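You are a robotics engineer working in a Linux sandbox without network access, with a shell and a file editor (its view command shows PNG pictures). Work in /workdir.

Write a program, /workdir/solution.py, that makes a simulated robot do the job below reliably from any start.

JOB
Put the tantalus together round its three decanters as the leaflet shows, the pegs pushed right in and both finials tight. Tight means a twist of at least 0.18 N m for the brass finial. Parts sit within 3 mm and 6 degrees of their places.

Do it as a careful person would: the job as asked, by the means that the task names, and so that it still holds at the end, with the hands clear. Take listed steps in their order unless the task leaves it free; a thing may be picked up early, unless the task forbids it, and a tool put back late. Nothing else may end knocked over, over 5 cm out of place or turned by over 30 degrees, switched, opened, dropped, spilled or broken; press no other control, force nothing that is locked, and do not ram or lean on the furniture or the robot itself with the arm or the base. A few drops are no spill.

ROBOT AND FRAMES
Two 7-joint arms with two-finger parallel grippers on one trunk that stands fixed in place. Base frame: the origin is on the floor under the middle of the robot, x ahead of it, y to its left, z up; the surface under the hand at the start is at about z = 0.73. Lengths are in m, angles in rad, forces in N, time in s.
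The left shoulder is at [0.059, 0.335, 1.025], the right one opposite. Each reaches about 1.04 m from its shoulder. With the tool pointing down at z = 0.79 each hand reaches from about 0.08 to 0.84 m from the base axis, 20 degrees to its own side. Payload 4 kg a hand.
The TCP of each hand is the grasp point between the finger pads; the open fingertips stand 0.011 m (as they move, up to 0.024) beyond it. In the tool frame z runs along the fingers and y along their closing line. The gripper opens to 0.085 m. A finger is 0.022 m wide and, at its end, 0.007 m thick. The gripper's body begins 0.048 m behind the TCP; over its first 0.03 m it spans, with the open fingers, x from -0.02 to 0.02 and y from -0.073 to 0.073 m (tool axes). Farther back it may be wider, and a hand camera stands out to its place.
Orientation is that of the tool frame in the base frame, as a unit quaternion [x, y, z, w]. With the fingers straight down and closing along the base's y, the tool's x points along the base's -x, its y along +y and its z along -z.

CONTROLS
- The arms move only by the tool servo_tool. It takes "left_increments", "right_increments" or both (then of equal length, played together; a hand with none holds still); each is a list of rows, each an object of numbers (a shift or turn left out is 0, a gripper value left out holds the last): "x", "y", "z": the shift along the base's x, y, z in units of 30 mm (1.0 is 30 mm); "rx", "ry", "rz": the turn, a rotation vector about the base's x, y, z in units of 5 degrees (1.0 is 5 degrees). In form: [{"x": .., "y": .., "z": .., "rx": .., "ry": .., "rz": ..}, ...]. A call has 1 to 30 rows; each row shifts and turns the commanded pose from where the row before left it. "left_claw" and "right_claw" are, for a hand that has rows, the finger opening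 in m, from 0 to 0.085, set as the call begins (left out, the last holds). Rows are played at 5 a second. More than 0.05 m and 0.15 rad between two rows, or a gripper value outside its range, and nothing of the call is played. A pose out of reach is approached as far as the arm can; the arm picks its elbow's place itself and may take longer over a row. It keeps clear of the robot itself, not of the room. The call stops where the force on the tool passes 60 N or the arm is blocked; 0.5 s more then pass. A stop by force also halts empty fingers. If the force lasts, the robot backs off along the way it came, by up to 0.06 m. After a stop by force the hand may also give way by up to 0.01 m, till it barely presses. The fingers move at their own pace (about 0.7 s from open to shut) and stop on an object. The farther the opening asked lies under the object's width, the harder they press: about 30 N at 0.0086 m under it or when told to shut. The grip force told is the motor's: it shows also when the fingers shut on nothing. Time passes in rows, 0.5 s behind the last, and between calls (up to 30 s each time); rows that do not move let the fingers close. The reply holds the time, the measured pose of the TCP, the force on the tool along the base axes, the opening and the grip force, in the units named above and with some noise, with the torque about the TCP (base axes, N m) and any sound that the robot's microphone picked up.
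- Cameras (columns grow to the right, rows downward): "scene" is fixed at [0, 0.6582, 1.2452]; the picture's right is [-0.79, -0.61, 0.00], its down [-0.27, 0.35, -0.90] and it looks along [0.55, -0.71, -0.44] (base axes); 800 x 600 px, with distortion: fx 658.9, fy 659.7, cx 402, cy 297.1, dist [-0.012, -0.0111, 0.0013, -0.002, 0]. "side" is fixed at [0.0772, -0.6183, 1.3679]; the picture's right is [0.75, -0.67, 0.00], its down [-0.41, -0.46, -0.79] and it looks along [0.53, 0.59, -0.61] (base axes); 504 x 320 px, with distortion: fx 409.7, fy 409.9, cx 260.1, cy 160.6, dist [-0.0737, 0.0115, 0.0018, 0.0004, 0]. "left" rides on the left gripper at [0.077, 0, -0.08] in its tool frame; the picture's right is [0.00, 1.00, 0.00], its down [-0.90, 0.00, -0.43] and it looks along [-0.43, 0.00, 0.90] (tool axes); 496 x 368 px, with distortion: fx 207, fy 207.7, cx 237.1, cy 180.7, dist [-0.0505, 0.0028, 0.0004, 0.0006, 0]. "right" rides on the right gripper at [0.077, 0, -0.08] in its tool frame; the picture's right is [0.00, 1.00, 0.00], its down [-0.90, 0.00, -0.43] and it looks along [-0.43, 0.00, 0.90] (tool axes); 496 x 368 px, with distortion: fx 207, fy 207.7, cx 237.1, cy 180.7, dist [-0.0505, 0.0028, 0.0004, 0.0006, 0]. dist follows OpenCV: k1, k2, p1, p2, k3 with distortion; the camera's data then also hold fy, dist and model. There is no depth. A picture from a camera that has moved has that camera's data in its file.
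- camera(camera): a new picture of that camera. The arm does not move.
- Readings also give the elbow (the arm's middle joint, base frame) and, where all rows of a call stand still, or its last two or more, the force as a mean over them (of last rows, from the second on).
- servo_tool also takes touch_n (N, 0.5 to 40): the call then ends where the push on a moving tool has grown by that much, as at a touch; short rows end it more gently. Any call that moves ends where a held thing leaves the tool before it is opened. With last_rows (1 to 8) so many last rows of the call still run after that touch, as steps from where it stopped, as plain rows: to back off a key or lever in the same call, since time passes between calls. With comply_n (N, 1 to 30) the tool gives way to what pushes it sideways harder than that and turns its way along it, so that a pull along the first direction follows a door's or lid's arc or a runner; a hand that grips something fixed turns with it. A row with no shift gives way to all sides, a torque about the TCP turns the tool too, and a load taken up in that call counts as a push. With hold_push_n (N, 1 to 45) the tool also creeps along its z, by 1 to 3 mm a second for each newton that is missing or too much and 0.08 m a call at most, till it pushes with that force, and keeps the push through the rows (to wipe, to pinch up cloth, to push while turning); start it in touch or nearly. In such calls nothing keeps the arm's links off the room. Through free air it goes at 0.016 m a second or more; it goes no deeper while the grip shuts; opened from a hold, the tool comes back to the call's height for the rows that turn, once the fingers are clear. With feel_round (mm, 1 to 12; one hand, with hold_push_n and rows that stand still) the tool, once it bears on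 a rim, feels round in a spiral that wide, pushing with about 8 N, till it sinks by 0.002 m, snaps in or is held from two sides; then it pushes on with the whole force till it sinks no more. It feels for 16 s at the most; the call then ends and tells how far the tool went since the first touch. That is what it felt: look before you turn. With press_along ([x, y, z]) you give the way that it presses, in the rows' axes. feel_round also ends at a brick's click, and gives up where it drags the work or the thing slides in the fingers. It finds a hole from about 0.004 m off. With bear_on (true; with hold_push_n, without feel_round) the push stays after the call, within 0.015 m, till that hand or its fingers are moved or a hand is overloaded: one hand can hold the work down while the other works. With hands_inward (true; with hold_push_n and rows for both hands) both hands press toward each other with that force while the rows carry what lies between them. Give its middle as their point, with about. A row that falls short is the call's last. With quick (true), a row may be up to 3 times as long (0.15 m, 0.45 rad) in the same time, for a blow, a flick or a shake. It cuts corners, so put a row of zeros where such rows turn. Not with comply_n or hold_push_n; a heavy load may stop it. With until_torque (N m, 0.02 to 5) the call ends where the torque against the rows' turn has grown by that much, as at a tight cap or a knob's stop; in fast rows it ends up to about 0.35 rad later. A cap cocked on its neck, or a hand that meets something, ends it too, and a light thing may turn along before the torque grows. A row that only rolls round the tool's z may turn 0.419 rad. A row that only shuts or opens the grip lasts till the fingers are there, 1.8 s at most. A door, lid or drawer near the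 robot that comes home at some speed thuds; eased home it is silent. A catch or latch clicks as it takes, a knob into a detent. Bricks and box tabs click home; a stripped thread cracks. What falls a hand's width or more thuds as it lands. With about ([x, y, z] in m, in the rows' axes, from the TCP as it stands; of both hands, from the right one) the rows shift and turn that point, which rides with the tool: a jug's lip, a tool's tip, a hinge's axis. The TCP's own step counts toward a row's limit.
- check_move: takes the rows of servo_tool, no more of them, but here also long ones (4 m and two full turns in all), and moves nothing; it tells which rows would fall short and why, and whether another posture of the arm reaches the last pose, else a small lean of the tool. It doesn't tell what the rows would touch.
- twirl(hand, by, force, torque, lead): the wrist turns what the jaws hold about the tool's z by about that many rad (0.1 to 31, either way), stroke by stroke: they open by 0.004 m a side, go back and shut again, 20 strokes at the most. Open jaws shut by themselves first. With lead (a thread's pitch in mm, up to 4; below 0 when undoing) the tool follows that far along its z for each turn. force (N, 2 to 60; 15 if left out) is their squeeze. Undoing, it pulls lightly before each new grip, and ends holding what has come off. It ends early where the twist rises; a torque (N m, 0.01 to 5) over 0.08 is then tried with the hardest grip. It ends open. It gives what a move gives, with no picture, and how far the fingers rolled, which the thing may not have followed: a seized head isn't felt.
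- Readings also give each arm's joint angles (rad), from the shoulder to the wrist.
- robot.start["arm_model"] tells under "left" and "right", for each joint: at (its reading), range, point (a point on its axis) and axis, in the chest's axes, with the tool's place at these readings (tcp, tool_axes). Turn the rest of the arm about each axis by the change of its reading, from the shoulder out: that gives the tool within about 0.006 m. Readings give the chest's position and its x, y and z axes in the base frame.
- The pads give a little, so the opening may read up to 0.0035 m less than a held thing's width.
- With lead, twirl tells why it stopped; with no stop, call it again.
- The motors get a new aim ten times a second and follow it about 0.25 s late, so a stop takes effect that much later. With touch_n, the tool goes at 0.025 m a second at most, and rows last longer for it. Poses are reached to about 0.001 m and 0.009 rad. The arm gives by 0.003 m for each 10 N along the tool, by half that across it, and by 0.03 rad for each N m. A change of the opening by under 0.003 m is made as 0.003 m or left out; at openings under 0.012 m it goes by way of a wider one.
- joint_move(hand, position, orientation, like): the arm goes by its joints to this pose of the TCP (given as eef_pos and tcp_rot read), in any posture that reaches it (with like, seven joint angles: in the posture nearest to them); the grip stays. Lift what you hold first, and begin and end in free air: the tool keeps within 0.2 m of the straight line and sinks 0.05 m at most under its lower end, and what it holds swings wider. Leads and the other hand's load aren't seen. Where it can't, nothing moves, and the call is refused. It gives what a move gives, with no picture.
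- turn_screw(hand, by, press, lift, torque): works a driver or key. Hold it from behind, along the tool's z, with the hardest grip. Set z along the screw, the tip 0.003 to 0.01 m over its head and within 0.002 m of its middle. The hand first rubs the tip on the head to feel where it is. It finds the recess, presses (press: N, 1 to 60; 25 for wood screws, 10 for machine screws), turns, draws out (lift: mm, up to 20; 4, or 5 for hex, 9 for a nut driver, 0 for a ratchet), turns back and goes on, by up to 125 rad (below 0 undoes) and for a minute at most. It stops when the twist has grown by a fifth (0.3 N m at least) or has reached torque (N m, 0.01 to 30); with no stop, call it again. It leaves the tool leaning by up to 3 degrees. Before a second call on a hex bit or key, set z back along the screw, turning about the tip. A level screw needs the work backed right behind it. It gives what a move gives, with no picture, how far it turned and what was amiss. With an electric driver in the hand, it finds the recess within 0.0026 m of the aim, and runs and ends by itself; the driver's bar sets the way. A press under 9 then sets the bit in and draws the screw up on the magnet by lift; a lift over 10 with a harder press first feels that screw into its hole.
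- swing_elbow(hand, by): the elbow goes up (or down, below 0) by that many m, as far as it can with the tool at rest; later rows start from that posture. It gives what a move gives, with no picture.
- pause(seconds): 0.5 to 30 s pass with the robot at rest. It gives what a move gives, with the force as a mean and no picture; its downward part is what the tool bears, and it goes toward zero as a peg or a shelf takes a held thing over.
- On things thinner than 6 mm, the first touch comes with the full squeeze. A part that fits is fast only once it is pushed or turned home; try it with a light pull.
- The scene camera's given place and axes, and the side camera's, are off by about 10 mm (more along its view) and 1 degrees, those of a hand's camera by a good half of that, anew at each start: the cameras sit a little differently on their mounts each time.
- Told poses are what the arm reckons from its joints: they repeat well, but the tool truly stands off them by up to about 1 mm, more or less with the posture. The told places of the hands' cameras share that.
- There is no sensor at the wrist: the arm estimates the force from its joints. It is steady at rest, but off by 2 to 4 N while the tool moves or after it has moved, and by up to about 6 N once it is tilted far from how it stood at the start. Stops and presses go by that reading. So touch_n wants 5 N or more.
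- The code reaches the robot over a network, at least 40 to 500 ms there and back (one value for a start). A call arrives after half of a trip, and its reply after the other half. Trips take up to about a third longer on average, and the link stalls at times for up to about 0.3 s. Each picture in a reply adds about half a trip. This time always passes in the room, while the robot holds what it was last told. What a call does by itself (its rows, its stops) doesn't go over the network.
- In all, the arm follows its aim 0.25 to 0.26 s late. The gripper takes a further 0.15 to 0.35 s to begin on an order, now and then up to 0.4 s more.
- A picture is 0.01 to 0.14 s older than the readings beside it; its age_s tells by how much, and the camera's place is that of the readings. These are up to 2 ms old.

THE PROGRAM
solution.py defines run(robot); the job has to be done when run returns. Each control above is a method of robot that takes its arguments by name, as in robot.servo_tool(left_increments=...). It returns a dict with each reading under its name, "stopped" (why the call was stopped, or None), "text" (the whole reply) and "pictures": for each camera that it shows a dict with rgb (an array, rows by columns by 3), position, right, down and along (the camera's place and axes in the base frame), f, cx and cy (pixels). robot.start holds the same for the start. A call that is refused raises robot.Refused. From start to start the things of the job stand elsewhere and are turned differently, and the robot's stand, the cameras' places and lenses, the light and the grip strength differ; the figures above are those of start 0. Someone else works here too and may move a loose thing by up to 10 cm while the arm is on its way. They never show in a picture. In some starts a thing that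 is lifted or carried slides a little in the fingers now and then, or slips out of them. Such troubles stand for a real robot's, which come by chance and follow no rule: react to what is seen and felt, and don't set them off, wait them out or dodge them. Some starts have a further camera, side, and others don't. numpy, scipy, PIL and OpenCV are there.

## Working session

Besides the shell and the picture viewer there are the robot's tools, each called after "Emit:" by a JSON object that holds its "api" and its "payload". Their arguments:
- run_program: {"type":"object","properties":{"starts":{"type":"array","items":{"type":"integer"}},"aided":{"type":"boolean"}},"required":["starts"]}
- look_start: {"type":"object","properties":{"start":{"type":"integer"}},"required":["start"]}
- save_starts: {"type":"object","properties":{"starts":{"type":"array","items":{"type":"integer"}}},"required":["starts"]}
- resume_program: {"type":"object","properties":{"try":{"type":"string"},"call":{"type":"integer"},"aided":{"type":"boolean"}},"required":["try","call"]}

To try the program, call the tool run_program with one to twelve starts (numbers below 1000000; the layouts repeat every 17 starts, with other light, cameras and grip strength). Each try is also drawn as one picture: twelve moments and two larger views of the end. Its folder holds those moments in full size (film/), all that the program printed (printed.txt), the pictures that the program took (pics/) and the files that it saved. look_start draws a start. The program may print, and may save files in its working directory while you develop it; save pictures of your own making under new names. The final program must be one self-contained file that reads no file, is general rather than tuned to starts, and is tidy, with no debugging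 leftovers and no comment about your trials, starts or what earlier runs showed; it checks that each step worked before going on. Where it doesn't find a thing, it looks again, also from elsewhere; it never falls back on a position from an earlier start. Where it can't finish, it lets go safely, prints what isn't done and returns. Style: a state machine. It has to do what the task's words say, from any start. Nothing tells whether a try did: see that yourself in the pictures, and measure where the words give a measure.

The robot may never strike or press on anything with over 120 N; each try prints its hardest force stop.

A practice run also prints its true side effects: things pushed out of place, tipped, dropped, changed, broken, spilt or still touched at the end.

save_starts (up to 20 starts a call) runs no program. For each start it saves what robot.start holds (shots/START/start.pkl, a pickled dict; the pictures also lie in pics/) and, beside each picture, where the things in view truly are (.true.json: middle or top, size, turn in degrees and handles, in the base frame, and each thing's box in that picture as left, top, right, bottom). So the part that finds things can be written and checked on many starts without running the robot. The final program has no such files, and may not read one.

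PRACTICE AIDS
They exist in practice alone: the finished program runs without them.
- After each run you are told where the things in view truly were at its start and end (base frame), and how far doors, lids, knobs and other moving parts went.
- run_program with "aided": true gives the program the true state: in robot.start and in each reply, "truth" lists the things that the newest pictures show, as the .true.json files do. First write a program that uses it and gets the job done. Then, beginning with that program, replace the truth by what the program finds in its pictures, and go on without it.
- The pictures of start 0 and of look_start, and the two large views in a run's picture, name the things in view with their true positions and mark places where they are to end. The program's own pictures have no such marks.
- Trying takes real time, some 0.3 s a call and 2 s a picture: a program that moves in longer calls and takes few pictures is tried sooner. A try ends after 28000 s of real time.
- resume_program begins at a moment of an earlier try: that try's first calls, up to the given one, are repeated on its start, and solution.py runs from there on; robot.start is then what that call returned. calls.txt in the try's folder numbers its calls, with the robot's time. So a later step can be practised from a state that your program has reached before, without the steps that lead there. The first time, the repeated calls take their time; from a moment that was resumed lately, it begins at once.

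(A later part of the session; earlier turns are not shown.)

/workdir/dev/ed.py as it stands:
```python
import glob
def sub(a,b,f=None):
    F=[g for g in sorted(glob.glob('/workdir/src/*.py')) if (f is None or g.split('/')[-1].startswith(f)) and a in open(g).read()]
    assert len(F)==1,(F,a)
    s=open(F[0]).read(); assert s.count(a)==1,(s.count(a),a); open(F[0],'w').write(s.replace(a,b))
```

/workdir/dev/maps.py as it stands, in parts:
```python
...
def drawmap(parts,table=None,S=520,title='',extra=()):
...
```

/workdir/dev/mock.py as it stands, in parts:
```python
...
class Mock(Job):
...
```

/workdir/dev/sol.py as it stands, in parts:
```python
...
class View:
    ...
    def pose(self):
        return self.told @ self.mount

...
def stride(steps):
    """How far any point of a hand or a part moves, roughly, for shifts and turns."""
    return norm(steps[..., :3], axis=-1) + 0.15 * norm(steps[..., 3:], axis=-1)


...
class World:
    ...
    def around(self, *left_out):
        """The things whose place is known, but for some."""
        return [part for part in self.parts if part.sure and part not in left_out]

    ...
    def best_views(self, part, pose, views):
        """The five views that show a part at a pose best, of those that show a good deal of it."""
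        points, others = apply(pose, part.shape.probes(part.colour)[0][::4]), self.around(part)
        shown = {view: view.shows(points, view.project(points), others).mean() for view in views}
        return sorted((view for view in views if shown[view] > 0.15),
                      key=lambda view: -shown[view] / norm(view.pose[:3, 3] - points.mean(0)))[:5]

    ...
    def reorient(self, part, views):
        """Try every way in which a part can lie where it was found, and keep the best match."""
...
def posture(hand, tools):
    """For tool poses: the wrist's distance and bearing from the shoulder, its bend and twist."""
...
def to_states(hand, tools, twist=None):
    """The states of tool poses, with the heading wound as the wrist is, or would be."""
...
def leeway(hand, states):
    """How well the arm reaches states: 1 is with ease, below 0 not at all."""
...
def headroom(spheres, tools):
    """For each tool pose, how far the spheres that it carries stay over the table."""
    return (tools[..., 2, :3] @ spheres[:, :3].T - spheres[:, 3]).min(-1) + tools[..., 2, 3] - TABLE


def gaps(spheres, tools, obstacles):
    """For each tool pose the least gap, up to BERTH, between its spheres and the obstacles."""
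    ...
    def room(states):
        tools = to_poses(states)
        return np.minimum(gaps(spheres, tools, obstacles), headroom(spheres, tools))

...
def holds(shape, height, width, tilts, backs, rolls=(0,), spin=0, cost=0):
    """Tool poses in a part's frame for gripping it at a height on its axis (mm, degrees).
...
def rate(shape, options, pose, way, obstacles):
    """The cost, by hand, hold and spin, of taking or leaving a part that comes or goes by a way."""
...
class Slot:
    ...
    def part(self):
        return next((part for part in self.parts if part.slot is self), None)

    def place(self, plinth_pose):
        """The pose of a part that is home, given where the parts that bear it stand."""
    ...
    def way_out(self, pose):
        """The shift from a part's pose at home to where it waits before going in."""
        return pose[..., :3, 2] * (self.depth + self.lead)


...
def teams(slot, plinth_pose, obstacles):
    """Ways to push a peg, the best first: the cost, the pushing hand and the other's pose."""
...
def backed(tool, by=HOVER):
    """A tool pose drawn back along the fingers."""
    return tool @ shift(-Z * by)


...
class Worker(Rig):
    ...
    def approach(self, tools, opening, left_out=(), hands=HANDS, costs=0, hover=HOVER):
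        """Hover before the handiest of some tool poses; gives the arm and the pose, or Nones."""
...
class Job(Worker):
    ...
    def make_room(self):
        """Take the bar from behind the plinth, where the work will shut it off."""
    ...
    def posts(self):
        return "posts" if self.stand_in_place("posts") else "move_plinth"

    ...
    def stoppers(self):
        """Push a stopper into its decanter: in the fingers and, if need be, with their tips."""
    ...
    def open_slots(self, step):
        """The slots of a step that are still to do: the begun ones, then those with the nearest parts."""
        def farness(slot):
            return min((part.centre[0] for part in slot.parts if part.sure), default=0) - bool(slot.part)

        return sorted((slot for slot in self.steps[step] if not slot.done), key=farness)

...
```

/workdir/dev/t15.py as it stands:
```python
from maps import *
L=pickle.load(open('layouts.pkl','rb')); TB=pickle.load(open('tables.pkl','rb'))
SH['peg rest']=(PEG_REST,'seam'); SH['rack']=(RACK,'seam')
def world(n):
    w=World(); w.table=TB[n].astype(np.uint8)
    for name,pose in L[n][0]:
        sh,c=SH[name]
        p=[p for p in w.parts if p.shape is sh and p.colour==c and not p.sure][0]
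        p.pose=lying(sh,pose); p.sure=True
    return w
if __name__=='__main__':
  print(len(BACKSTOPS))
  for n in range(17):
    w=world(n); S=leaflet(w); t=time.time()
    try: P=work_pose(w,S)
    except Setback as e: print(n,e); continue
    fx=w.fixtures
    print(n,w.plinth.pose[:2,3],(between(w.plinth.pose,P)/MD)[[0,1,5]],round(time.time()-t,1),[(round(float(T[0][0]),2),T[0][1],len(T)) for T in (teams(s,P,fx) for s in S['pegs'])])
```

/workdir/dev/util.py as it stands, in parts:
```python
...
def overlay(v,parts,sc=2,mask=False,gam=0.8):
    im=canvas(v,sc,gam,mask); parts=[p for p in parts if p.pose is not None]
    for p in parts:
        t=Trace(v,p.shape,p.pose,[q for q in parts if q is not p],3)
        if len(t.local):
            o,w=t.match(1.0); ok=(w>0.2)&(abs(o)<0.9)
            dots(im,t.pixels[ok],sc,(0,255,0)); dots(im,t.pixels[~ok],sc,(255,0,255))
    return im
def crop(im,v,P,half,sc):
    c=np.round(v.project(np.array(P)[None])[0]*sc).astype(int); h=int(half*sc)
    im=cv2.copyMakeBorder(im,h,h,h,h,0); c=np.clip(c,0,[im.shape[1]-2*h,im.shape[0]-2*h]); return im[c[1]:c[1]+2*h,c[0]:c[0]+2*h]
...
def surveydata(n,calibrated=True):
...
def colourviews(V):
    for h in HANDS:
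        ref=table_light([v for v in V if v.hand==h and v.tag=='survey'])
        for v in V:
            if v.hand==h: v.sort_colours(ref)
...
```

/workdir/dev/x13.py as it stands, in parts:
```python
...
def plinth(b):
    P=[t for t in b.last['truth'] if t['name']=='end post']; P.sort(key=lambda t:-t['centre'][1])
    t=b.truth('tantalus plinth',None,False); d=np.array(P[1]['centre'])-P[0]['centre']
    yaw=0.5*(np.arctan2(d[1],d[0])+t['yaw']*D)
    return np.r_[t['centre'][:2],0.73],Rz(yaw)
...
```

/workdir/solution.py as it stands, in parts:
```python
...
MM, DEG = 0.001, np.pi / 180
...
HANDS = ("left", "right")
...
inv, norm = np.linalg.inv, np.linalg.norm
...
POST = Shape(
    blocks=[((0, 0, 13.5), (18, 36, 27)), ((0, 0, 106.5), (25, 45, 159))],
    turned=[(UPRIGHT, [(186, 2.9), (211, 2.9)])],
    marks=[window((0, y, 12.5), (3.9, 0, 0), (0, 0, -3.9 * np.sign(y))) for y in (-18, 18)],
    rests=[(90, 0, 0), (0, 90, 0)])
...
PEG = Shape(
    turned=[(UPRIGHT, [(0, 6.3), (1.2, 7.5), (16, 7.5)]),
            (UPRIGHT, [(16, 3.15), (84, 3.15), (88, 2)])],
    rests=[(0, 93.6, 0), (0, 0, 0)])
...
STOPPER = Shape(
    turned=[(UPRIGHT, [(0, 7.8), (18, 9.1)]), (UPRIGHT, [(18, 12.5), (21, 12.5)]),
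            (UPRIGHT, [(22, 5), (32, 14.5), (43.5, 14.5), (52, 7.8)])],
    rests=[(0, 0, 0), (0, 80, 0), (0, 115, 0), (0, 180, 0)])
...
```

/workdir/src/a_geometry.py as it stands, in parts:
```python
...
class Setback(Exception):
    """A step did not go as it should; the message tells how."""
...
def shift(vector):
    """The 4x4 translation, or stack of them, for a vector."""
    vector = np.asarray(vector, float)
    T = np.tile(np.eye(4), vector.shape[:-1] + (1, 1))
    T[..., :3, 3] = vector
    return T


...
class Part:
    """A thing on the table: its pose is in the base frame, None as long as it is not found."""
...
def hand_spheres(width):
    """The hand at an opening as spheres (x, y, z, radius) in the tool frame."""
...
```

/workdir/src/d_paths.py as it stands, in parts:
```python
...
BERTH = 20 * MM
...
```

```bash
cd /workdir/dev && cat > t16.py <<'EOF'
from mock import *
import mock
n=0; mock.T0=time.time(); m=Mock(n,True)
m.make_room(); m.make_room(); m.posts(); 
w=m.world
slot=m.open_slots('posts')[0]; home=slot.place(w.plinth.pose); part=[p for p in w.posts if not p.slot][0]
opt=HOLDS[POST]
for h,o in enumerate(opt[:10]):
    for k,s in enumerate(POST.spins):
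        T=home@s@o.pose
        print(h,k,(to_states('right',T)/MD).round(),np.array(posture('right',T)),leeway('right',to_states('right',T)).round(2),gaps(hand_spheres(o.width+SLACK),T,w.around(part)))
T=w.plinth.pose@WEB_GRIPS
print(gaps(hand_spheres(WEB+SLACK),T,[w.plinth])/MM, gaps(hand_spheres(WEB+SLACK),T,w.around(w.plinth))/MM)
EOF
OMP_NUM_THREADS=1 python3 t16.py; grep -n "Ry\|move" x3.py | head
```

```text
  take bar right [676. -31. 789.  15.  -0. 270.] -> [ 506. -433.  789.   15.   -0.  150.] stop 4 2
  take post right [ 485. -218.  762.    0.  -25.  171.] -> [526. 124. 847.  -0.  65. 177.]  30 3
0 0 [ 530. -132.  847.    0.   65.  357.] [0.78 0.25 2.57 5.71] -2.93 0.02
0 1 [ 512. -131.  847.   -0.   65.  537.] [0.28 0.9  1.33 6.23] -0.44 0.02
1 0 [ 511. -131.  843.    0.  -90.  357.] [0.32 1.   1.94 2.78] 0.21 -0.004340072198641645
1 1 [ 531. -132.  843.    0.  -90.  177.] [0.82 0.23 2.78 2.25] -4.0 -0.039194504551152684
2 0 [ 513. -131.  849.    0.  -57.  357.] [0.29 0.84 1.1  3.24] 0.6 0.02
2 1 [ 530. -132.  849.    0.  -57.  177.] [0.75 0.25 2.49 2.62] -2.54 0.02
3 0 [ 531. -132.  841.    0.  105.  357.] [0.83 0.24 2.86 4.97] -4.38 -0.03577839096993608
3 1 [ 512. -131.  841.   -0.  105.  537.] [0.38 0.96 2.23 5.88] -1.26 0.005096197181912364
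4 0 [ 531. -132.  846.   -0.   75.  357.] [0.8  0.24 2.66 5.62] -3.4 -0.026100624578641818
4 1 [ 512. -131.  846.    0.   75.  537.] [0.29 0.96 1.6  6.07] 0.01 0.02
5 0 [ 512. -131.  846.    0.  -75.  357.] [0.29 0.96 1.6  2.93] 0.5 0.016120081980060912
5 1 [ 531. -132.  846.    0.  -75.  177.] [0.8  0.24 2.66 2.48] -3.4 -0.026100624578641818
6 0 [ 512. -131.  841.    0. -105.  357.] [0.38 0.96 2.23 2.74] -1.26 -0.01638372202584777
6 1 [ 531. -132.  841.    0. -105.  177.] [0.83 0.24 2.86 1.83] -4.38 -0.03577839096993608
7 0 [ 530. -132.  849.    0.   57.  357.] [0.75 0.25 2.49 5.76] -2.54 0.02
7 1 [ 513. -131.  849.   -0.   57.  177.] [0.29 0.84 1.1  0.1 ] -0.31 0.02
8 0 [ 531. -132.  843.    0.   90.  357.] [0.82 0.23 2.78 5.39] -4.0 -0.03919450455115263
8 1 [ 511. -131.  843.    0.   90.  537.] [0.32 1.   1.94 5.92] 0.21 0.02
9 0 [ 512. -131.  847.    0.  -65.  357.] [0.28 0.9  1.33 3.08] 0.45 0.02
9 1 [ 530. -132.  847.   -0.  -65.  177.] [0.78 0.25 2.57 2.57] -2.93 0.02
[2.21 2.21 2.21 2.21] [ 7.7  7.7 20.  20. ]
6:    b.move('left',[0.35,0.40,1.05],DOWN)
7:    p=np.array([0.44,-0.2,0.95]); b.move(h,p,DOWN,still=3,tag='a')
16:            g=c+Rz(yaw)@[0.01,0,0.005]; R=Rz(yaw)@Ry(a if side<0 else 20*D)@DOWN
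17:            b.move(h,g-R[:,2]*(0.12,0.06,0.05)[k],R,claw=0.05); b.shot(h,'pre')
23:        b.move(h,g+UP*0.15,R,tag='lift'); b.truth('end post',near,True)
24:        Ro=RP@Rz(90*D)@Ry(-90*D); po=PL+RP@[side*0.128,0,0.034+0.006]
26:        b.move(h,pt+UP*0.06,Rt,tag='over'); b.fine(h,pt,Rt,tag='at'); b.shot(h,'at'); b.shot('scene'); b.truth('end post',po,True)
28:        b.move(h,pt-UP*0.04,Rt,touch_n=10,step=0.004,tag='in'); b.hold(h,3,tag='seated'); b.shot(h,'in'); b.truth('end post',po,True)
30:        b.move(h,b.pose(h)[0]-Rt[:,2]*0.07,Rt); b.move(h,b.pose(h)[0]+UP*0.12,Rt); b.truth('end post',po,True); b.truth('tantalus plinth',None,True)
31:        b.move(h,[0.45,-0.28,1.02],DOWN); print(b.last[h+'_joint angles'])
```

```bash
cd /workdir/dev && python3 - <<'EOF'
from ed import sub
sub('self.approach(plinth.pose @ WEB_GRIPS, WEB + SLACK)','self.approach(plinth.pose @ WEB_GRIPS, WEB + SLACK, [plinth])')
EOF
OMP_NUM_THREADS=1 timeout 500 python3 mock.py v 0 2>&1 | tail -40
```

```text
  take bar right [676. -31. 789.  15.  -0. 270.] -> [ 506. -433.  789.   15.   -0.  150.] stop 4 1
  take post right [ 485. -218.  762.    0.  -25.  171.] -> [526. 124. 847.  -0.  65. 177.]  30 2
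  take post right [ 600. -295.  763.    0.  -15.  176.] -> [ 385. -573.  762.    0.  -15.   90.] stop 56 5
  take post right [ 385. -576.  761.   -0.   33.  270.] -> [ 513. -131.  849.    0.  -57.  357.]  83 5
  take red stopper right [436. 127. 778.   0.  15. 300.] -> [ 371. -467.  778.    0.   15.  300.] stop 132 7
  take blue stopper right [380.  78. 778.   0.   0. 300.] -> [ 445. -510.  778.    0.    0.  300.] stop 159 8
  take peg right [336.  18. 760.   0. -20. 360.] -> [478. 104. 764.  -0. -20. 353.]  186 8
  take finial right [ 396. -111.  756.    0.  -15.  285.] -> [ 772. -312.  756.    0.  -15.  315.] stop 285 10
  take peg left [336. -38. 760.   0. -20.   0.] -> [ 446. -154.  763.   15.  -20.  -10.]  315 10
  take red decanter left [447. 221. 867.   0.   0.  15.] -> [548. -34. 887.   0.  -0.   8.]  414 10
decanters: the hands don't get at the blue decanter
decanters: the hands don't get at the blue decanter
  take blue decanter left [587. 238. 860.   0.  60.  90.] -> [ 655. -243.  860.    0.   60.   90.] stop 447 130
  take blue decanter right [ 655. -255.  867.    0.    0.  285.] -> [ 385. -165.  867.    0.    0.  285.] stop 482 156
  take blue decanter left [ 386. -162.  867.    0.   15.   75.] -> [ 541. -102.  887.    0.   15.   68.]  509 156
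decanters: the hands don't get at the green decanter
  take green decanter left [769. 303. 857.  -0.  75. 120.] -> [ 655. -241.  857.    0.   75.   90.] stop 543 235
decanters: the hands don't get at the green decanter
  take green decanter right [ 655. -269.  857.    0.   75.  270.] -> [ 395. -175.  857.    0.   75.  315.] stop 581 319
  take green decanter left [ 385. -165.  867.    0.    0.   75.] -> [557.  37. 887.  -0.  -0.  83.]  609 319
  take red stopper right [ 372. -466.  778.    0.  -15.  150.] -> [550. -36. 915.   0. -15. 143.]  641 320
  take blue stopper right [ 446. -512.  778.    0.  -15.  105.] -> [ 540. -108.  915.    0.  -15.   98.]  677 320
  take green stopper left [478. 289. 778.  -0. -15.  90.] -> [556.  35. 915.   0. -15.  83.]  722 320
  take bar right [ 505. -435.  790.    0.    0.  330.] -> [548. -34. 983.  -0.  -0. 263.]  759 321
  take finial left [336. -87. 757.   0.   0.  75.] -> [564.  93. 964.  -0.  -0.  83.]  800 321
  take finial right [ 775. -315.  757.    0.    0.  270.] -> [ 532. -161.  964.   -0.   -0.  263.]  918 321
The tantalus is together.
== 0: sim 1056 s, calls 260, cpu 321, leeway 0.10 barR* posR posR* posR stoR* stoR* pegR finR* pegL decL decL* decR* decL decL* decR* decL stoR stoR stoL barR finL finR {'decanters': 4}
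```

```bash
cd /workdir/dev && python3 - <<'EOF'
from ed import sub
sub('''    end_gaps = room(ends)

    def allowed(states):
        wanted = (end_gaps - 1.5 * MM + 0.2 * stride(states[:, None] - ends)).min(1).clip(max=BERTH)
''','''    end_gaps = room(ends) - 1.5 * MM

    def allowed(states):
        away = stride(states[:, None] - ends)
        lane = np.maximum(end_gaps, BERTH / 2) + 0.2 * (away - 0.15).clip(0)
        wanted = np.minimum(end_gaps + 0.2 * away, lane).min(1).clip(max=BERTH)
''')
sub('''    """The states at the corners of a quick, clear path between two states, or None."""
''','''    """The states at the corners of a quick, clear path between two states, or None.

    The path gives things a wide berth, except in the lanes that lead from and to its ends.
    """
''')
sub('for _ in range(1500):','for _ in range(800):')
EOF
export OMP_NUM_THREADS=1; (timeout 550 python3 mock.py 0 1 2 3 4 5 6 7 8 > /tmp/m1.txt 2>&1 &) ; timeout 550 python3 mock.py 9 10 11 12 13 14 15 16 > /tmp/m2.txt 2>&1; sleep 20; uniq -c /tmp/m1.txt; uniq -c /tmp/m2.txt
```

```text
      1 The tantalus is together.
      1 == 0: sim 920 s, calls 216, cpu 37, leeway 0.10 barR* posR posR* posR stoR* stoR* pegR finR* pegL decL decR decL stoR stoR stoL barR finL finR {}
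      1 The tantalus is together.
      1 == 1: sim 951 s, calls 221, cpu 29, leeway 0.03 barR* posR posR stoR* finR* pegL stoL* pegL decL decL decL stoR stoR stoL barR finR* finL finR {}
      8 pegs: the hands don't get at the peg
      1 Not done: 2 of the pegs, 3 of the decanters, 3 of the stoppers, 1 of the bar, 2 of the finials
      1 == 2: sim 243 s, calls 80, cpu 24, leeway 0.15 barR* posR posR* posR* posL decR* {'pegs': 8}
      1 The tantalus is together.
      1 == 3: sim 906 s, calls 209, cpu 18, leeway 0.03 barR* posR posR* posL decR* pegR pegL decR decL decR stoR stoR stoL barR finL finL* finR {}
      1 The tantalus is together.
      1 == 4: sim 940 s, calls 220, cpu 17, leeway 0.09 barR* posR posR* posR pegL finR* pegL decL decL decL stoL stoL stoL barR finR* finR* finL finR {}
      1 The tantalus is together.
      1 == 5: sim 894 s, calls 205, cpu 18, leeway 0.09 barR* posR* posR posR stoR* stoR* pegL pegL decL decL decL stoR stoR stoR barR finL finR {}
      1 The tantalus is together.
      1 == 6: sim 907 s, calls 210, cpu 21, leeway 0.07 barR* posR posR* posR stoR* pegL pegL decL decL decR stoR stoR stoR barR finR* finL finR {}
      1 pegs: the hands don't get at the peg
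      1 The tantalus is together.
      1 == 9: sim 918 s, calls 214, cpu 19, leeway -0.66 barR* posR posR* posL stoR* stoR* pegR pegL decL decL decL stoR stoR stoR barR finL finR* finR {'pegs': 1}
      1 The tantalus is together.
      1 == 10: sim 897 s, calls 206, cpu 12, leeway 0.07 barR* posR posR* posR stoR* pegR stoR* pegL decL decL decL stoR stoL stoR barR finL finR {}
      1 The tantalus is together.
      1 == 11: sim 882 s, calls 199, cpu 23, leeway 0.11 barR* posR posR* posR pegL finR* pegL decL decR decR stoR stoR stoL barR finR finR {}
      1 The tantalus is together.
      1 == 12: sim 944 s, calls 226, cpu 17, leeway -0.01 barR* posR posR* posL decR* stoR* pegR finL* pegL decR decL decL stoL stoL stoR barR finR* finR finR* finR {}
      1 The tantalus is together.
      1 == 13: sim 884 s, calls 205, cpu 22, leeway 0.02 barR* posR posR* posR stoR* pegR stoR* pegL decL decL decL stoR stoL stoR barR finL finR {}
      1 The tantalus is together.
      1 == 14: sim 971 s, calls 226, cpu 22, leeway -0.85 barR* posR posR* posR stoR* decL* stoR* pegR finR* pegL decL decL decL stoL stoR stoR barR finL finR* finR {}
      8 posts: the hands don't get at the post
      1 Not done: 1 of the posts, 2 of the pegs, 3 of the decanters, 3 of the stoppers, 1 of the bar, 2 of the finials
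      1 == 15: sim 92 s, calls 35, cpu 18, leeway -0.82 barR* posR {'posts': 8}
      1 The tantalus is together.
      1 == 16: sim 872 s, calls 198, cpu 11, leeway 0.03 barR* posR posR* posR stoR* pegL pegL decL decL decL stoR stoL stoL barR finL finR {}
```

```bash
cd /workdir/dev && cat > t16.py <<'EOF'
from mock import *
import mock
for n in map(int,sys.argv[1:]):
  mock.T0=time.time(); m=Mock(n,True)
  m.make_room(); m.make_room(); m.posts(); 
  w=m.world
  slot=m.open_slots('posts')[0]; home=slot.place(w.plinth.pose); part=[p for p in w.posts if not p.slot][0]
  opt=HOLDS[POST]
  g=rate(POST,opt,home,slot.way_out(home),w.around(part)).min(-1)
  print(n,home[:2,3])
  for h,o in enumerate(opt[:10]):
    for k,s in enumerate(POST.spins):
        T=part.pose@s@o.pose
        if T[2,2]<0 and np.isfinite(g[:,h]).any(): 
            B=np.array([T,backed(T),shift(LIFT)@T]); sp=hand_spheres(o.width+SLACK)
            print(h,k,g[:,h],(to_states('right',T)/MD).round(),np.array(posture('right',T)),leeway('right',to_states('right',B)).round(2),{p.name:gaps(sp,B,[p]).min().round(3) for p in w.around(part) if gaps(sp,B,[p]).min()<0.01},headroom(sp,T).round(4))
EOF
OMP_NUM_THREADS=1 python3 t16.py 0 4 15
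```

```text
  take bar right [676. -31. 789.  15.  -0. 270.] -> [ 506. -433.  789.   15.   -0.  150.] stop 4 3
  take post right [ 485. -218.  762.    0.  -25.  171.] -> [526. 124. 847.  -0.  65. 177.]  30 3
0 [ 0.52 -0.13]
0 0 [0.05  inf] [ 602. -295.  762.    0.  -25.  176.] [0.67 0.05 1.55 2.95] [0.92 0.48 0.89] {} 0.0082
2 1 [0.   1.02] [ 603. -295.  761.   -0.   33.  356.] [0.71 0.04 1.84 6.12] [-0.12 -1.1  -0.11] {} 0.008
4 0 [0.66  inf] [ 600. -295.  763.    0.  -15.  176.] [0.62 0.06 1.24 2.9 ] [1. 1. 1.] {} 0.0089
5 1 [0.   1.36] [ 600. -295.  763.   -0.   15.  356.] [0.62 0.06 1.24 6.05] [0.08 0.05 0.08] {} 0.0089
7 0 [ 0. inf] [ 603. -295.  761.    0.  -33.  176.] [0.71 0.04 1.84 2.97] [ 0.28 -1.1   0.27] {} 0.008
8 0 [ inf 0.94] [ 597. -295.  763.    0.   -0.  176.] [0.54 0.07 0.79 2.78] [1. 1. 1.] {} 0.0105
9 1 [ 0. inf] [ 602. -295.  762.   -0.   25.  356.] [0.67 0.05 1.55 6.09] [-0.04 -0.08 -0.04] {} 0.0082
  take bar right [795. -30. 789.  28.  -0. 269.] -> [ 627. -536.  789.   28.   -0.  150.] stop 4 2
  take post right [ 627. -241.  763.    0.  -15.  183.] -> [690.  95. 846.   0.  75. 178.]  31 4
4 [ 0.69 -0.16]
0 0 [0.   1.33] [ 703. -339.  762.    0.  -25.  167.] [ 0.77 -0.04  2.02  2.94] [-0.73 -1.16 -0.75] {} 0.0082
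2 1 [0. 0.] [ 705. -339.  761.   -0.   33.  347.] [ 0.81 -0.05  2.13  6.08] [-1.37 -1.88 -1.37] {} 0.008
4 0 [ 0. inf] [ 702. -339.  763.    0.  -15.  167.] [ 0.72 -0.03  1.65  2.9 ] [ 0.11 -0.19  0.08] {} 0.0089
5 1 [0. 0.] [ 702. -339.  763.   -0.   15.  347.] [ 0.72 -0.03  1.65  6.04] [ 0.08 -0.19  0.08] {} 0.0089
7 0 [0.   0.28] [ 705. -339.  761.    0.  -33.  167.] [ 0.81 -0.05  2.13  2.93] [-1.37 -1.88 -1.37] {} 0.008
8 0 [0.18  inf] [ 699. -338.  763.    0.    0.  167.] [ 0.64 -0.    1.06  2.79] [1. 1. 1.] {} 0.0105
9 1 [0. 0.] [ 703. -339.  762.   -0.   25.  347.] [ 0.77 -0.04  2.02  6.08] [-0.73 -1.16 -0.75] {} 0.0082
  take bar right [ 713. -176.  790.    0.    0.   89.] -> [ 475. -570.  790.    0.    0.  120.] stop 4 2
  take post right [ 582. -379.  762.    0.  -25.  171.] -> [592. -16. 847.   0.  65. 178.]  30 3
15 [ 0.59 -0.27]
0 0 [ 0. inf] [ 680. -481.  762.    0.  -25.  204.] [ 0.75 -0.13  1.96  3.74] [-0.29 -0.67 -0.32] {} 0.0082
2 1 [ 0. inf] [ 681. -481.  761.   -0.   33.   24.] [ 0.78 -0.1   2.06  0.6 ] [-0.85 -1.31 -0.86] {} 0.008
4 0 [ 0. inf] [ 679. -482.  763.    0.  -15.  204.] [ 0.7  -0.16  1.51  3.63] [0.43 0.15 0.39] {} 0.0089
5 1 [ 0. inf] [ 679. -482.  763.   -0.   15.   24.] [ 0.7  -0.16  1.51  0.49] [0.43 0.15 0.39] {} 0.0089
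7 0 [ 0. inf] [ 681. -481.  761.    0.  -33.  204.] [ 0.78 -0.1   2.06  3.74] [-0.85 -1.31 -0.86] {} 0.008
8 0 [ 0. inf] [ 676. -483.  763.    0.    0.  204.] [ 0.64 -0.24  1.04  3.67] [1. 1. 1.] {} 0.0105
9 1 [ 0. inf] [ 680. -481.  762.   -0.   25.   24.] [ 0.75 -0.13  1.96  0.59] [-0.29 -0.67 -0.32] {} 0.0082
```

```bash
cd /workdir/dev && cat > t17.py <<'EOF'
from mock import *
import mock
def show(m,f='/workdir/view/a.png',extra=()):
    w=m.world; im=drawmap(w.around()+[Part('k',WORK_ROOM,'paper',k.pose) for k in m.keep_free],extra=extra)
    for u in px(FLOOR[::2,::2][w.table[::2,::2]>0]).astype(int):
        if 0<=u[0]<im.shape[1] and 0<=u[1]<im.shape[0] and im[u[1],u[0]].min()>200: im[u[1],u[0]]=(120,230,120)
    cv2.imwrite(f,cv2.resize(im,None,fx=1.2,fy=1.2))
def why(hand,T,sp,obs,ways=()):
    B=np.array([T,backed(T),*(shift(v)@T for v in ways)])
    return (to_states(hand,T)/MD).round(),np.array(posture(hand,T)),leeway(hand,to_states(hand,B)).round(2),{p.name:float(gaps(sp,B,[p]).min().round(3)) for p in obs if gaps(sp,B,[p]).min()<0.01},headroom(sp,T).round(4)
if __name__=='__main__':
  mock.T0=time.time(); m=Mock(15,True)
  m.make_room(); m.make_room(); m.posts(); show(m)
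  w=m.world
  slot=m.open_slots('posts')[0]; home=slot.place(w.plinth.pose); part=[p for p in w.posts if not p.slot][0]
  for h,o in enumerate(HOLDS[POST][:10]):
    for k,s in enumerate(POST.spins):
        T=home@s@o.pose
        if T[0,2]>0: print(h,k,*why('right',T,hand_spheres(o.width+SLACK),w.around(part),[LIFT]))
EOF
OMP_NUM_THREADS=1 python3 t17.py
```

```text
  take bar right [ 713. -176.  790.    0.    0.   89.] -> [ 475. -570.  790.    0.    0.  120.] stop 4 1
  take post right [ 582. -379.  762.    0.  -25.  171.] -> [592. -16. 847.   0.  65. 178.]  30 2
0 1 [ 583. -272.  847.    0.   65.  178.] [0.26 0.29 1.44 0.1 ] [-0.3  -0.77 -0.21] {} 0.0991
1 0 [ 583. -272.  843.    0.  -90.  358.] [0.29 0.33 2.26 3.17] [-1.38 -2.53 -1.23] {'finial': -0.014} 0.0121
2 0 [ 584. -272.  849.    0.  -57.  358.] [0.27 0.27 1.1  3.33] [ 0.33 -0.39  0.34] {} 0.0826
3 1 [ 583. -272.  841.    0.  105.  178.] [0.35 0.32 2.5  0.13] [-2.6  -3.58 -2.6 ] {'finial': 0.0} -0.0217
4 1 [ 583. -272.  846.    0.   75.  178.] [0.26 0.32 1.83 0.04] [-0.49 -0.83 -0.45] {} 0.0835
5 0 [ 583. -272.  846.    0.  -75.  358.] [0.26 0.32 1.83 3.18] [ 0.02 -0.83 -0.15] {} 0.0421
6 0 [ 583. -272.  841.    0. -105.  358.] [0.35 0.32 2.5  3.27] [-2.6  -3.58 -2.6 ] {'peg rest': 0.008, 'finial': -0.006} -0.0217
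7 1 [ 584. -272.  849.    0.   57.  178.] [0.27 0.27 1.1  0.19] [-0.06 -0.39  0.09] {} 0.0986
8 1 [ 583. -272.  843.   -0.   90.  178.] [0.29 0.33 2.26 0.03] [-1.38 -2.53 -1.23] {} 0.0552
9 0 [ 583. -272.  847.    0.  -65.  358.] [0.26 0.29 1.44 3.25] [ 0.05 -0.77 -0.01] {} 0.0642
```

View /workdir/view/a.png

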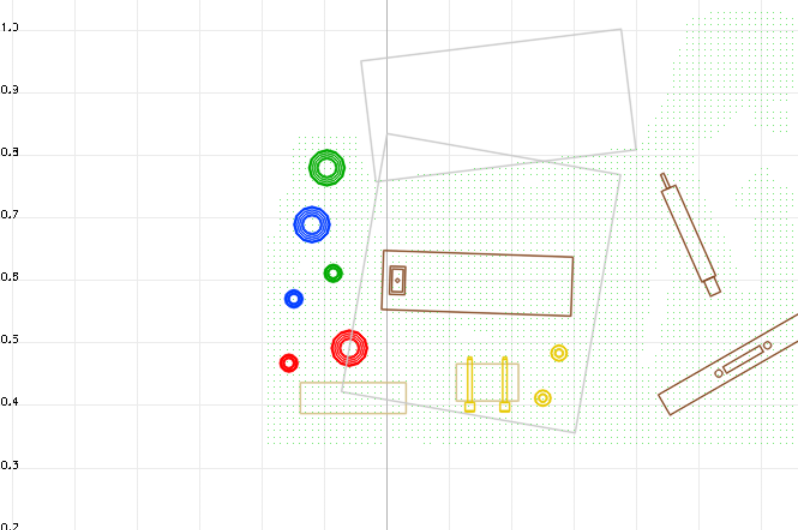

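```bash
cd /workdir/dev && python3 - <<'EOF'
from ed import sub
sub('holds(POST, 106, 26, (65, 57, 75, 90, 105), (10,), spin=90)','holds(POST, 106, 26, (65, 57, 48, 40, 75, 90, 105), (10,), spin=90)')
EOF
cat > t18.py <<'EOF'
from t17 import *
print([int(round(to_states('left',h.pose)[4]/DEG)) for h in HOLDS[POST]])
n=int(sys.argv[1]); mock.T0=time.time(); m=Mock(n,True)
st='survey'
try:
    while st!='end':
        st=getattr(m,st)()
except Setback as e:
    print(st,e); show(m); w=m.world
    if st=='pegs':
        slot=m.open_slots('pegs')[0]; print([(round(float(c),2),p) for c,p,_ in teams(slot,w.plinth.pose,w.around(w.plinth,slot.part))[:3]])
        for part in w.pegs:
            for o in HOLDS[PEG]:
              for h in HANDS:
                T=part.pose@PEG.spins@o.pose; T=T[T[:,2,2].argmin()]
                print(h,*why(h,T,hand_spheres(o.width+SLACK),w.around(part),[LIFT]))
EOF
export OMP_NUM_THREADS=1; timeout 200 python3 mock.py v 15 | tail -30 | head -8; timeout 200 python3 t18.py 2
```

```text
  take bar right [ 713. -176.  790.    0.    0.   89.] -> [ 475. -570.  790.    0.    0.  120.] stop 4 1
  take post right [ 582. -379.  762.    0.  -25.  171.] -> [592. -16. 847.   0.  65. 178.]  30 2
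  take post right [ 676. -483.  763.    0.    0.  204.] -> [ 700. -285.  762.    0.    0.   90.] stop 56 3
  take post right [ 700. -292.  760.    0.  -42.   90.] -> [ 585. -272.  850.    0.   48.  178.]  83 3
  take red decanter right [493.  61. 867.   0.   0. 165.] -> [ 430. -780.  867.    0.    0.  165.] stop 127 5
pegs: the hands don't get at the peg
pegs: the hands don't get at the peg
pegs: the hands don't get at the peg
[65, -90, -57, 105, 75, 48, -48, -75, -105, 57, 90, -65, 65, 65, -90, -90, -57, -57, 75, 75, -75, -75, 57, 57, 90, 90, -65, -65]
  take bar right [ 697. -120.  789.    0.   20.  257.] -> [ 802. -508.  789.    0.   20.  150.] stop 4 1
  take post right [ 518. -355.  761.    0.  -33.  179.] -> [554. -32. 849.   0.  57. 181.]  31 2
  take post right [ 531. -459.  762.    0.  -25.  200.] -> [755.  45. 762.   0. -25. 360.] stop 58 3
  take post right [755.  45. 762.  -0.  25. 180.] -> [ 698. -236.  762.   -0.   25.  120.] stop 93 9
  take post left [ 697. -235.  761.   -0.   33.  120.] -> [ 559. -288.  849.    0.  -57.    1.]  127 9
  take red decanter right [507.  79. 867.   0.   0. 300.] -> [ 535. -630.  867.    0.    0.  300.] stop 183 12
pegs the hands don't get at the peg
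[(0.71, 'right'), (0.72, 'right'), (0.83, 'right')]
left [ 386. -132.  760.    0.  -20.    0.] [ 0.52 -1.13  0.64  1.7 ] [0.8  1.   0.97] {'peg rest': 0.005, 'red stopper': 0.002} 0.0049
right [ 386. -132.  760.    0.  -20.  360.] [0.3  0.74 0.39 3.71] [-0.02 -0.03 -0.07] {'peg rest': 0.005, 'red stopper': 0.002} 0.0049
left [ 386. -132.  760.    0.   20.  180.] [ 0.52 -1.13  0.64  4.84] [0.8  1.   0.97] {'peg rest': 0.005, 'red stopper': 0.002} 0.0049
right [ 386. -132.  760.    0.   20.  180.] [0.3  0.74 0.39 0.57] [-0.02 -0.03 -0.07] {'peg rest': 0.005, 'red stopper': 0.002} 0.0049
left [ 392. -132.  764.    0.  -10.    0.] [ 0.55 -1.03  0.72  1.32] [1. 1. 1.] {'peg rest': 0.002, 'red stopper': 0.001} 0.0088
right [ 392. -132.  764.    0.  -10.  360.] [0.35 0.63 0.32 4.7 ] [-0.28  0.12 -0.07] {'peg rest': 0.002, 'red stopper': 0.001} 0.0088
left [ 392. -132.  765.    0.  -10.    0.] [ 0.55 -1.03  0.72  1.32] [1. 1. 1.] {'peg rest': 0.002, 'red stopper': 0.003} 0.0103
right [ 392. -132.  765.    0.  -10.  360.] [0.35 0.63 0.32 4.71] [-0.27  0.13 -0.05] {'peg rest': 0.002, 'red stopper': 0.003} 0.0103
left [ 395. -132.  764.    0.   -0.  180.] [ 0.58 -0.95  0.87  4.2 ] [1. 1. 1.] {'peg rest': 0.002, 'red stopper': 0.001} 0.01
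right [ 395. -132.  764.    0.   -0.  180.] [0.39 0.54 0.47 2.24] [0.24 0.75 0.51] {'peg rest': 0.002, 'red stopper': 0.001} 0.01
left [ 395. -132.  765.    0.   -0.  180.] [ 0.58 -0.95  0.87  4.2 ] [1. 1. 1.] {'peg rest': 0.002, 'red stopper': 0.003} 0.0115
right [ 395. -132.  765.    0.   -0.  180.] [0.4  0.54 0.48 2.24] [0.25 0.77 0.53] {'peg rest': 0.002, 'red stopper': 0.003} 0.0115
left [ 392. -132.  764.    0.   10.  180.] [ 0.55 -1.03  0.72  4.46] [1. 1. 1.] {'peg rest': 0.002, 'red stopper': 0.001} 0.0088
right [ 392. -132.  764.    0.   10.  180.] [0.35 0.63 0.32 1.56] [-0.28  0.12 -0.07] {'peg rest': 0.002, 'red stopper': 0.001} 0.0088
left [ 392. -132.  765.    0.   10.  180.] [ 0.55 -1.03  0.72  4.46] [1. 1. 1.] {'peg rest': 0.002, 'red stopper': 0.003} 0.0103
right [ 392. -132.  765.    0.   10.  180.] [0.35 0.63 0.32 1.57] [-0.27  0.13 -0.05] {'peg rest': 0.002, 'red stopper': 0.003} 0.0103
left [ 395. -132.  764.    0.   -0.    0.] [ 0.58 -0.95  0.87  1.06] [1. 1. 1.] {'peg rest': 0.002, 'red stopper': 0.001} 0.01
right [ 395. -132.  764.    0.   -0.  360.] [0.39 0.54 0.47 5.38] [0.24 0.75 0.51] {'peg rest': 0.002, 'red stopper': 0.001} 0.01
left [ 395. -132.  765.    0.   -0.    0.] [ 0.58 -0.95  0.87  1.06] [1. 1. 1.] {'peg rest': 0.002, 'red stopper': 0.003} 0.0115
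right [ 395. -132.  765.    0.   -0.  360.] [0.4  0.54 0.48 5.38] [0.25 0.77 0.53] {'peg rest': 0.002, 'red stopper': 0.003} 0.0115
left [ 386. -188.  760.    0.  -20.    0.] [ 0.57 -1.17  0.75  1.61] [1. 1. 1.] {'peg rest': 0.005} 0.0049
right [ 386. -188.  760.    0.  -20.  360.] [0.27 0.59 0.43 3.55] [ 0.1  -0.11 -0.09] {'peg rest': 0.005} 0.0049
left [ 386. -188.  760.    0.   20.  180.] [ 0.57 -1.17  0.75  4.75] [1. 1. 1.] {'peg rest': 0.005} 0.0049
right [ 386. -188.  760.    0.   20.  180.] [0.27 0.59 0.43 0.41] [ 0.1  -0.11 -0.09] {'peg rest': 0.005} 0.0049
left [ 392. -188.  764.    0.  -10.    0.] [ 0.59 -1.08  0.84  1.3 ] [1. 1. 1.] {'peg rest': 0.002} 0.0088
right [ 392. -188.  764.    0.  -10.  360.] [0.32 0.49 0.27 4.6 ] [-0.42 -0.06 -0.24] {'peg rest': 0.002} 0.0088
left [ 392. -188.  765.    0.  -10.    0.] [ 0.59 -1.08  0.85  1.3 ] [1. 1. 1.] {'peg rest': 0.002} 0.0103
right [ 392. -188.  765.    0.  -10.  360.] [0.32 0.49 0.27 4.61] [-0.42 -0.05 -0.23] {'peg rest': 0.002} 0.0103
left [ 395. -188.  764.    0.   -0.  180.] [ 0.62 -1.    0.99  4.22] [1. 1. 1.] {'peg rest': 0.002} 0.01
right [ 395. -188.  764.    0.   -0.  180.] [0.37 0.41 0.42 2.29] [0.08 0.62 0.37] {'peg rest': 0.002} 0.01
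left [ 395. -188.  765.    0.   -0.  180.] [ 0.62 -1.    1.    4.22] [1. 1. 1.] {'peg rest': 0.002} 0.0115
right [ 395. -188.  765.    0.   -0.  180.] [0.37 0.41 0.43 2.3 ] [0.09 0.63 0.38] {'peg rest': 0.002} 0.0115
left [ 392. -188.  764.    0.   10.  180.] [ 0.59 -1.08  0.84  4.44] [1. 1. 1.] {'peg rest': 0.002} 0.0088
right [ 392. -188.  764.    0.   10.  180.] [0.32 0.49 0.27 1.46] [-0.42 -0.06 -0.24] {'peg rest': 0.002} 0.0088
left [ 392. -188.  765.    0.   10.  180.] [ 0.59 -1.08  0.85  4.44] [1. 1. 1.] {'peg rest': 0.002} 0.0103
right [ 392. -188.  765.    0.   10.  180.] [0.32 0.49 0.27 1.47] [-0.42 -0.05 -0.23] {'peg rest': 0.002} 0.0103
left [ 395. -188.  764.    0.   -0.    0.] [ 0.62 -1.    0.99  1.08] [1. 1. 1.] {'peg rest': 0.002} 0.01
right [ 395. -188.  764.    0.   -0.  360.] [0.37 0.41 0.42 5.43] [0.08 0.62 0.37] {'peg rest': 0.002} 0.01
left [ 395. -188.  765.    0.   -0.    0.] [ 0.62 -1.    1.    1.08] [1. 1. 1.] {'peg rest': 0.002} 0.0115
right [ 395. -188.  765.    0.   -0.  360.] [0.37 0.41 0.43 5.44] [0.09 0.63 0.38] {'peg rest': 0.002} 0.0115
```

View /workdir/view/a.png

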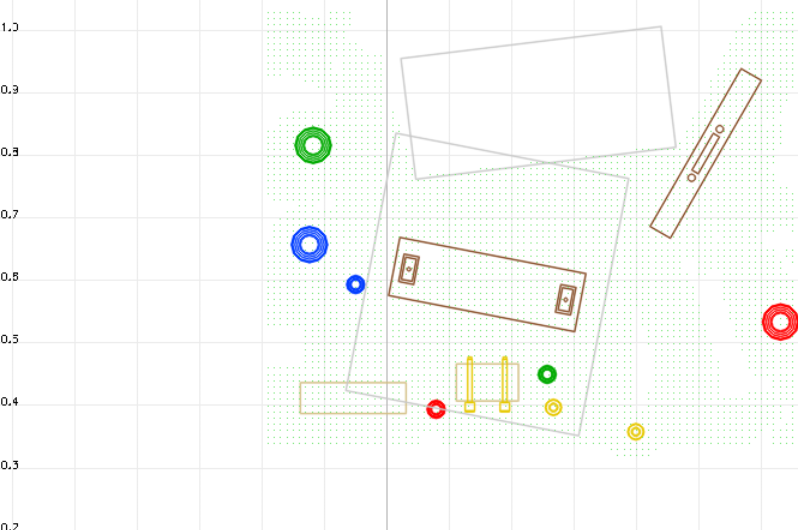

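```bash
cd /workdir/dev && python3 - <<'EOF'
from ed import sub
sub('(length - 0.255) / 0.06','(length - 0.248) / 0.07')
sub('(bend - 0.4) / 0.3','(bend - 0.25) / 0.45')
sub('(65, 57, 48, 40, 75, 90, 105)','(65, 57, 48, 75, 90, 105)')
sub('''        self.sure, self.slot, self.tried = False, None, Counter()
''','''        self.sure, self.slot = False, None
        self.tried, self.snags = Counter(), 0
''')
sub('''        raise Setback(f"the hands don't get at the {part.name}")

    def clear_away''','''        part.snags += 1
        raise Setback(f"the hands don't get at the {part.name}")

    def clear_away''')
sub('key=lambda part: norm(part.centre - home[:3, 3]))','key=lambda part: (part.snags, norm(part.centre - home[:3, 3])))')
EOF
export OMP_NUM_THREADS=1; (timeout 250 python3 mock.py v 7 > /tmp/m1.txt 2>&1 &) ; timeout 250 python3 mock.py 2 15 9 8 > /tmp/m2.txt 2>&1; uniq -c /tmp/m1.txt | head -40; uniq -c /tmp/m2.txt
```

```text
      1   take bar right [698. -29. 789.  15.  -0. 259.] -> [ 535. -747.  789.   15.   -0.  180.] stop 4 2
      1   take post right [ 597. -262.  762.    0.  -25.  178.] -> [555.  72. 847.   0.  65. 176.]  33 3
      1   take post right [ 570. -373.  762.    0.  -25.  155.] -> [ 447. -484.  762.    0.  -25.  120.] stop 60 4
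      1   take post right [ 448. -486.  760.    0.  -42.  120.] -> [ 539. -183.  850.    0.   48.  176.]  85 4
      1   take peg left [386. -32. 760.   0. -20.   0.] -> [468.  32. 763.  15. -20.  -3.]  133 6
      1   take peg left [386. -88. 760.   0. -20.   0.] -> [ 468. -220.  764.   -0.  -20.    0.]  234 6
      1   take red decanter left [502. 197. 867.   0. -15.  30.] -> [552. -94. 887.   0. -15.  30.]  330 7
      1   take blue decanter left [625. 187. 867.   0.  15.  90.] -> [ 555. -160.  887.    0.   15.   90.]  356 7
      1   take green decanter left [746. 201. 865.   0. -30.  45.] -> [550. -25. 885.   0. -30.  45.]  384 10
      1   take red stopper right [363. 183. 778.   0.   0. 360.] -> [555. -92. 915.   0.   0. 360.]  416 11
      1   take green stopper right [370. 272. 778.  -0.  15. 315.] -> [557. -22. 915.   0.  15. 315.]  451 12
      1   take blue stopper right [439. 277. 778.   0.  15. 270.] -> [ 555. -167.  915.   -0.   15.  270.]  486 12
      1   take bar right [ 535. -750.  790.    0.    0.  180.] -> [555. -92. 983.   0.   0.  90.]  521 12
      1   take finial left [ 418. -154.  757.    0.    0.   90.] -> [555.  36. 964.   0.   0.  90.]  569 13
      1   take finial right [ 431. -325.  757.    0.    0.  270.] -> [ 555. -220.  964.    0.    0.  270.]  688 13
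      1 The tantalus is together.
      1 == 7: sim 824 s, calls 188, cpu 13, leeway 0.18 barR* posR posR* posR pegL pegL decL decL decL stoR stoR stoR barR finL finR {}
      1 The tantalus is together.
      1 == 2: sim 959 s, calls 224, cpu 23, leeway 0.00 barR* posR posR* posL decR* stoR* pegL stoR* finR* pegL decR decL decR stoR stoR stoR barR finR finR {}
      1 The tantalus is together.
      1 == 15: sim 911 s, calls 214, cpu 16, leeway -0.82 barR* posR posR* posR decR* pegL finR* finR* pegL decR decL decR stoR stoR stoR barR finR finR {}
      1 The tantalus is together.
      1 == 9: sim 899 s, calls 207, cpu 13, leeway -0.66 barR* posR posR* posL stoR* stoL* pegR pegR decL decL decL stoL stoL stoR barR finL finR {}
      8 pegs: the hands don't get at the green stopper
      1 Not done: 2 of the pegs, 3 of the decanters, 3 of the stoppers, 1 of the bar, 2 of the finials
      1 == 8: sim 194 s, calls 67, cpu 17, leeway 0.29 barR* posR posR* posR stoR* {'pegs': 8}
```

```bash
cd /workdir/dev && cat > t18.py <<'EOF'
from t17 import *
n=int(sys.argv[1]); mock.T0=time.time(); m=Mock(n,True)
st='survey'
try:
    while st!='end':
        st=getattr(m,st)()
except Setback as e:
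    print(st,e); show(m); w=m.world
    part=w.stoppers[0]; print(part.pose)
    R=[]
    for o in HOLDS[STOPPER]:
        for s in STOPPER.spins:
            T=part.pose@s@o.pose; sp=hand_spheres(o.width+SLACK)
            if headroom(sp,T)>0: R.append((min(gaps(sp,T,w.around(part)),headroom(sp,T)),o,T))
    R.sort(key=lambda r:-r[0])
    for g,o,T in R[:8]: print(round(g*1000,1),*why('right',T,hand_spheres(o.width+SLACK),w.around(part),[LIFT]))
EOF
export OMP_NUM_THREADS=1; timeout 200 python3 t18.py 8
```

```text
  take bar right [742. -70. 789.  15.  -0. 273.] -> [ 581. -673.  789.   15.   -0.  150.] stop 4 1
  take post right [ 668. -261.  763.    0.  -15.  175.] -> [641.  75. 846.   0.  75. 172.]  33 2
  take post right [ 601. -390.  763.    0.  -15.  189.] -> [ 729. -183.  762.    0.  -15.   60.] stop 60 3
  take post right [ 728. -184.  762.   -0.   25.  240.] -> [ 606. -178.  847.    0.  -65.  352.]  88 3
  take red stopper right [528.  75. 778.   0.   0. 300.] -> [ 550. -375.  778.    0.    0.  300.] stop 136 6
pegs the hands don't get at the green stopper
[[-0.17  0.92  0.35  0.42]
 [ 0.39  0.39 -0.83  0.01]
 [-0.91 -0.   -0.42  0.76]
 [ 0.    0.    0.    1.  ]]
-3.1 [432. -29. 755.  -0.  25. 293.] [0.46 0.41 0.56 5.13] [0.68 0.94 0.81] {'peg rest': -0.003, 'peg': 0.0} 0.0016
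-3.1 [432. -29. 755.   0. -25. 113.] [0.46 0.41 0.56 1.99] [0.68 0.94 0.81] {'peg rest': -0.003, 'peg': 0.0} 0.0016
-3.3 [433. -32. 761.  -0.  25. 293.] [0.46 0.41 0.57 5.12] [0.71 0.98 0.84] {'peg rest': -0.003, 'peg': -0.0} 0.008
-3.3 [433. -32. 761.   0. -25. 113.] [0.46 0.41 0.57 1.98] [0.71 0.98 0.84] {'peg rest': -0.003, 'peg': -0.0} 0.008
-3.4 [429. -33. 761.  14.  25. 290.] [0.38 0.42 0.24 6.14] [-0.19  0.07  0.01] {'peg rest': -0.003, 'peg': -0.001} 0.0016
-3.4 [429. -33. 761. -14. -25. 110.] [0.38 0.42 0.24 3.  ] [-0.02  0.07  0.01] {'peg rest': -0.003, 'peg': -0.001} 0.0016
-3.6 [431. -37. 758. -15. -40. 112.] [0.39 0.23 0.54 3.18] [0.64 0.72 0.66] {'peg rest': -0.004, 'peg': -0.001, 'finial': 0.006} 0.0003
-3.6 [431. -37. 758.  15.  40. -68.] [0.39 0.23 0.54 0.04] [-0.48 -0.2  -0.32] {'peg rest': -0.004, 'peg': -0.001} 0.0003
```

View /workdir/view/a.png

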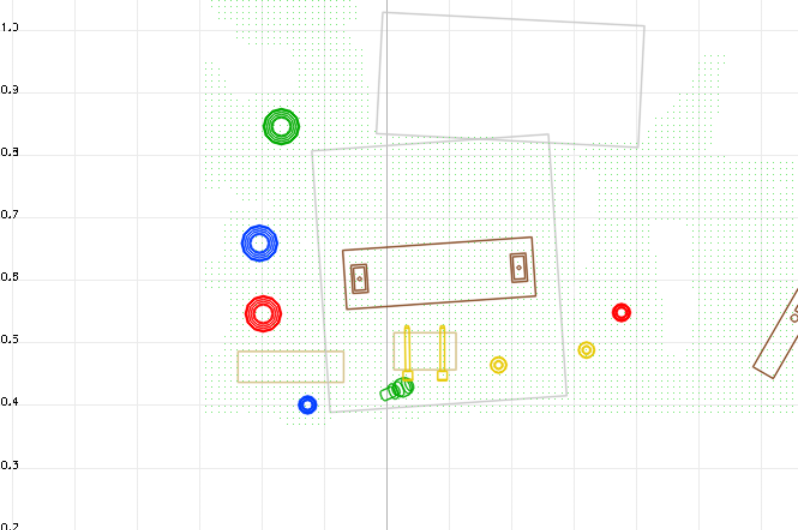

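```bash
cd /workdir/dev && cat > t19.py <<'EOF'
from t17 import *
V,M,truth=surveydata(8); colourviews(V)
w=world(8); p=w.stoppers[0]
near=w.best_views(p,p.pose,V); print(p.centre,p.pose[:3,2])
w.reorient(p,near); print(p.centre,p.pose[:3,2],p.sure)
ims=[crop(overlay(v,[p],4),v,p.centre,45,4) for v in near[:4]]
cv2.imwrite('/workdir/view/a.png',np.hstack(ims))
L[8]=([(n,(p.pose if n=='green stopper' else T)) for n,T in L[8][0]],L[8][1]); pickle.dump(L,open('layouts.pkl','wb'))
EOF
python3 t19.py
```

```text
[ 0.43 -0.01  0.75] [ 0.35 -0.83 -0.42]
[ 0.43 -0.02  0.75] [-0.84  0.33 -0.42] True
```

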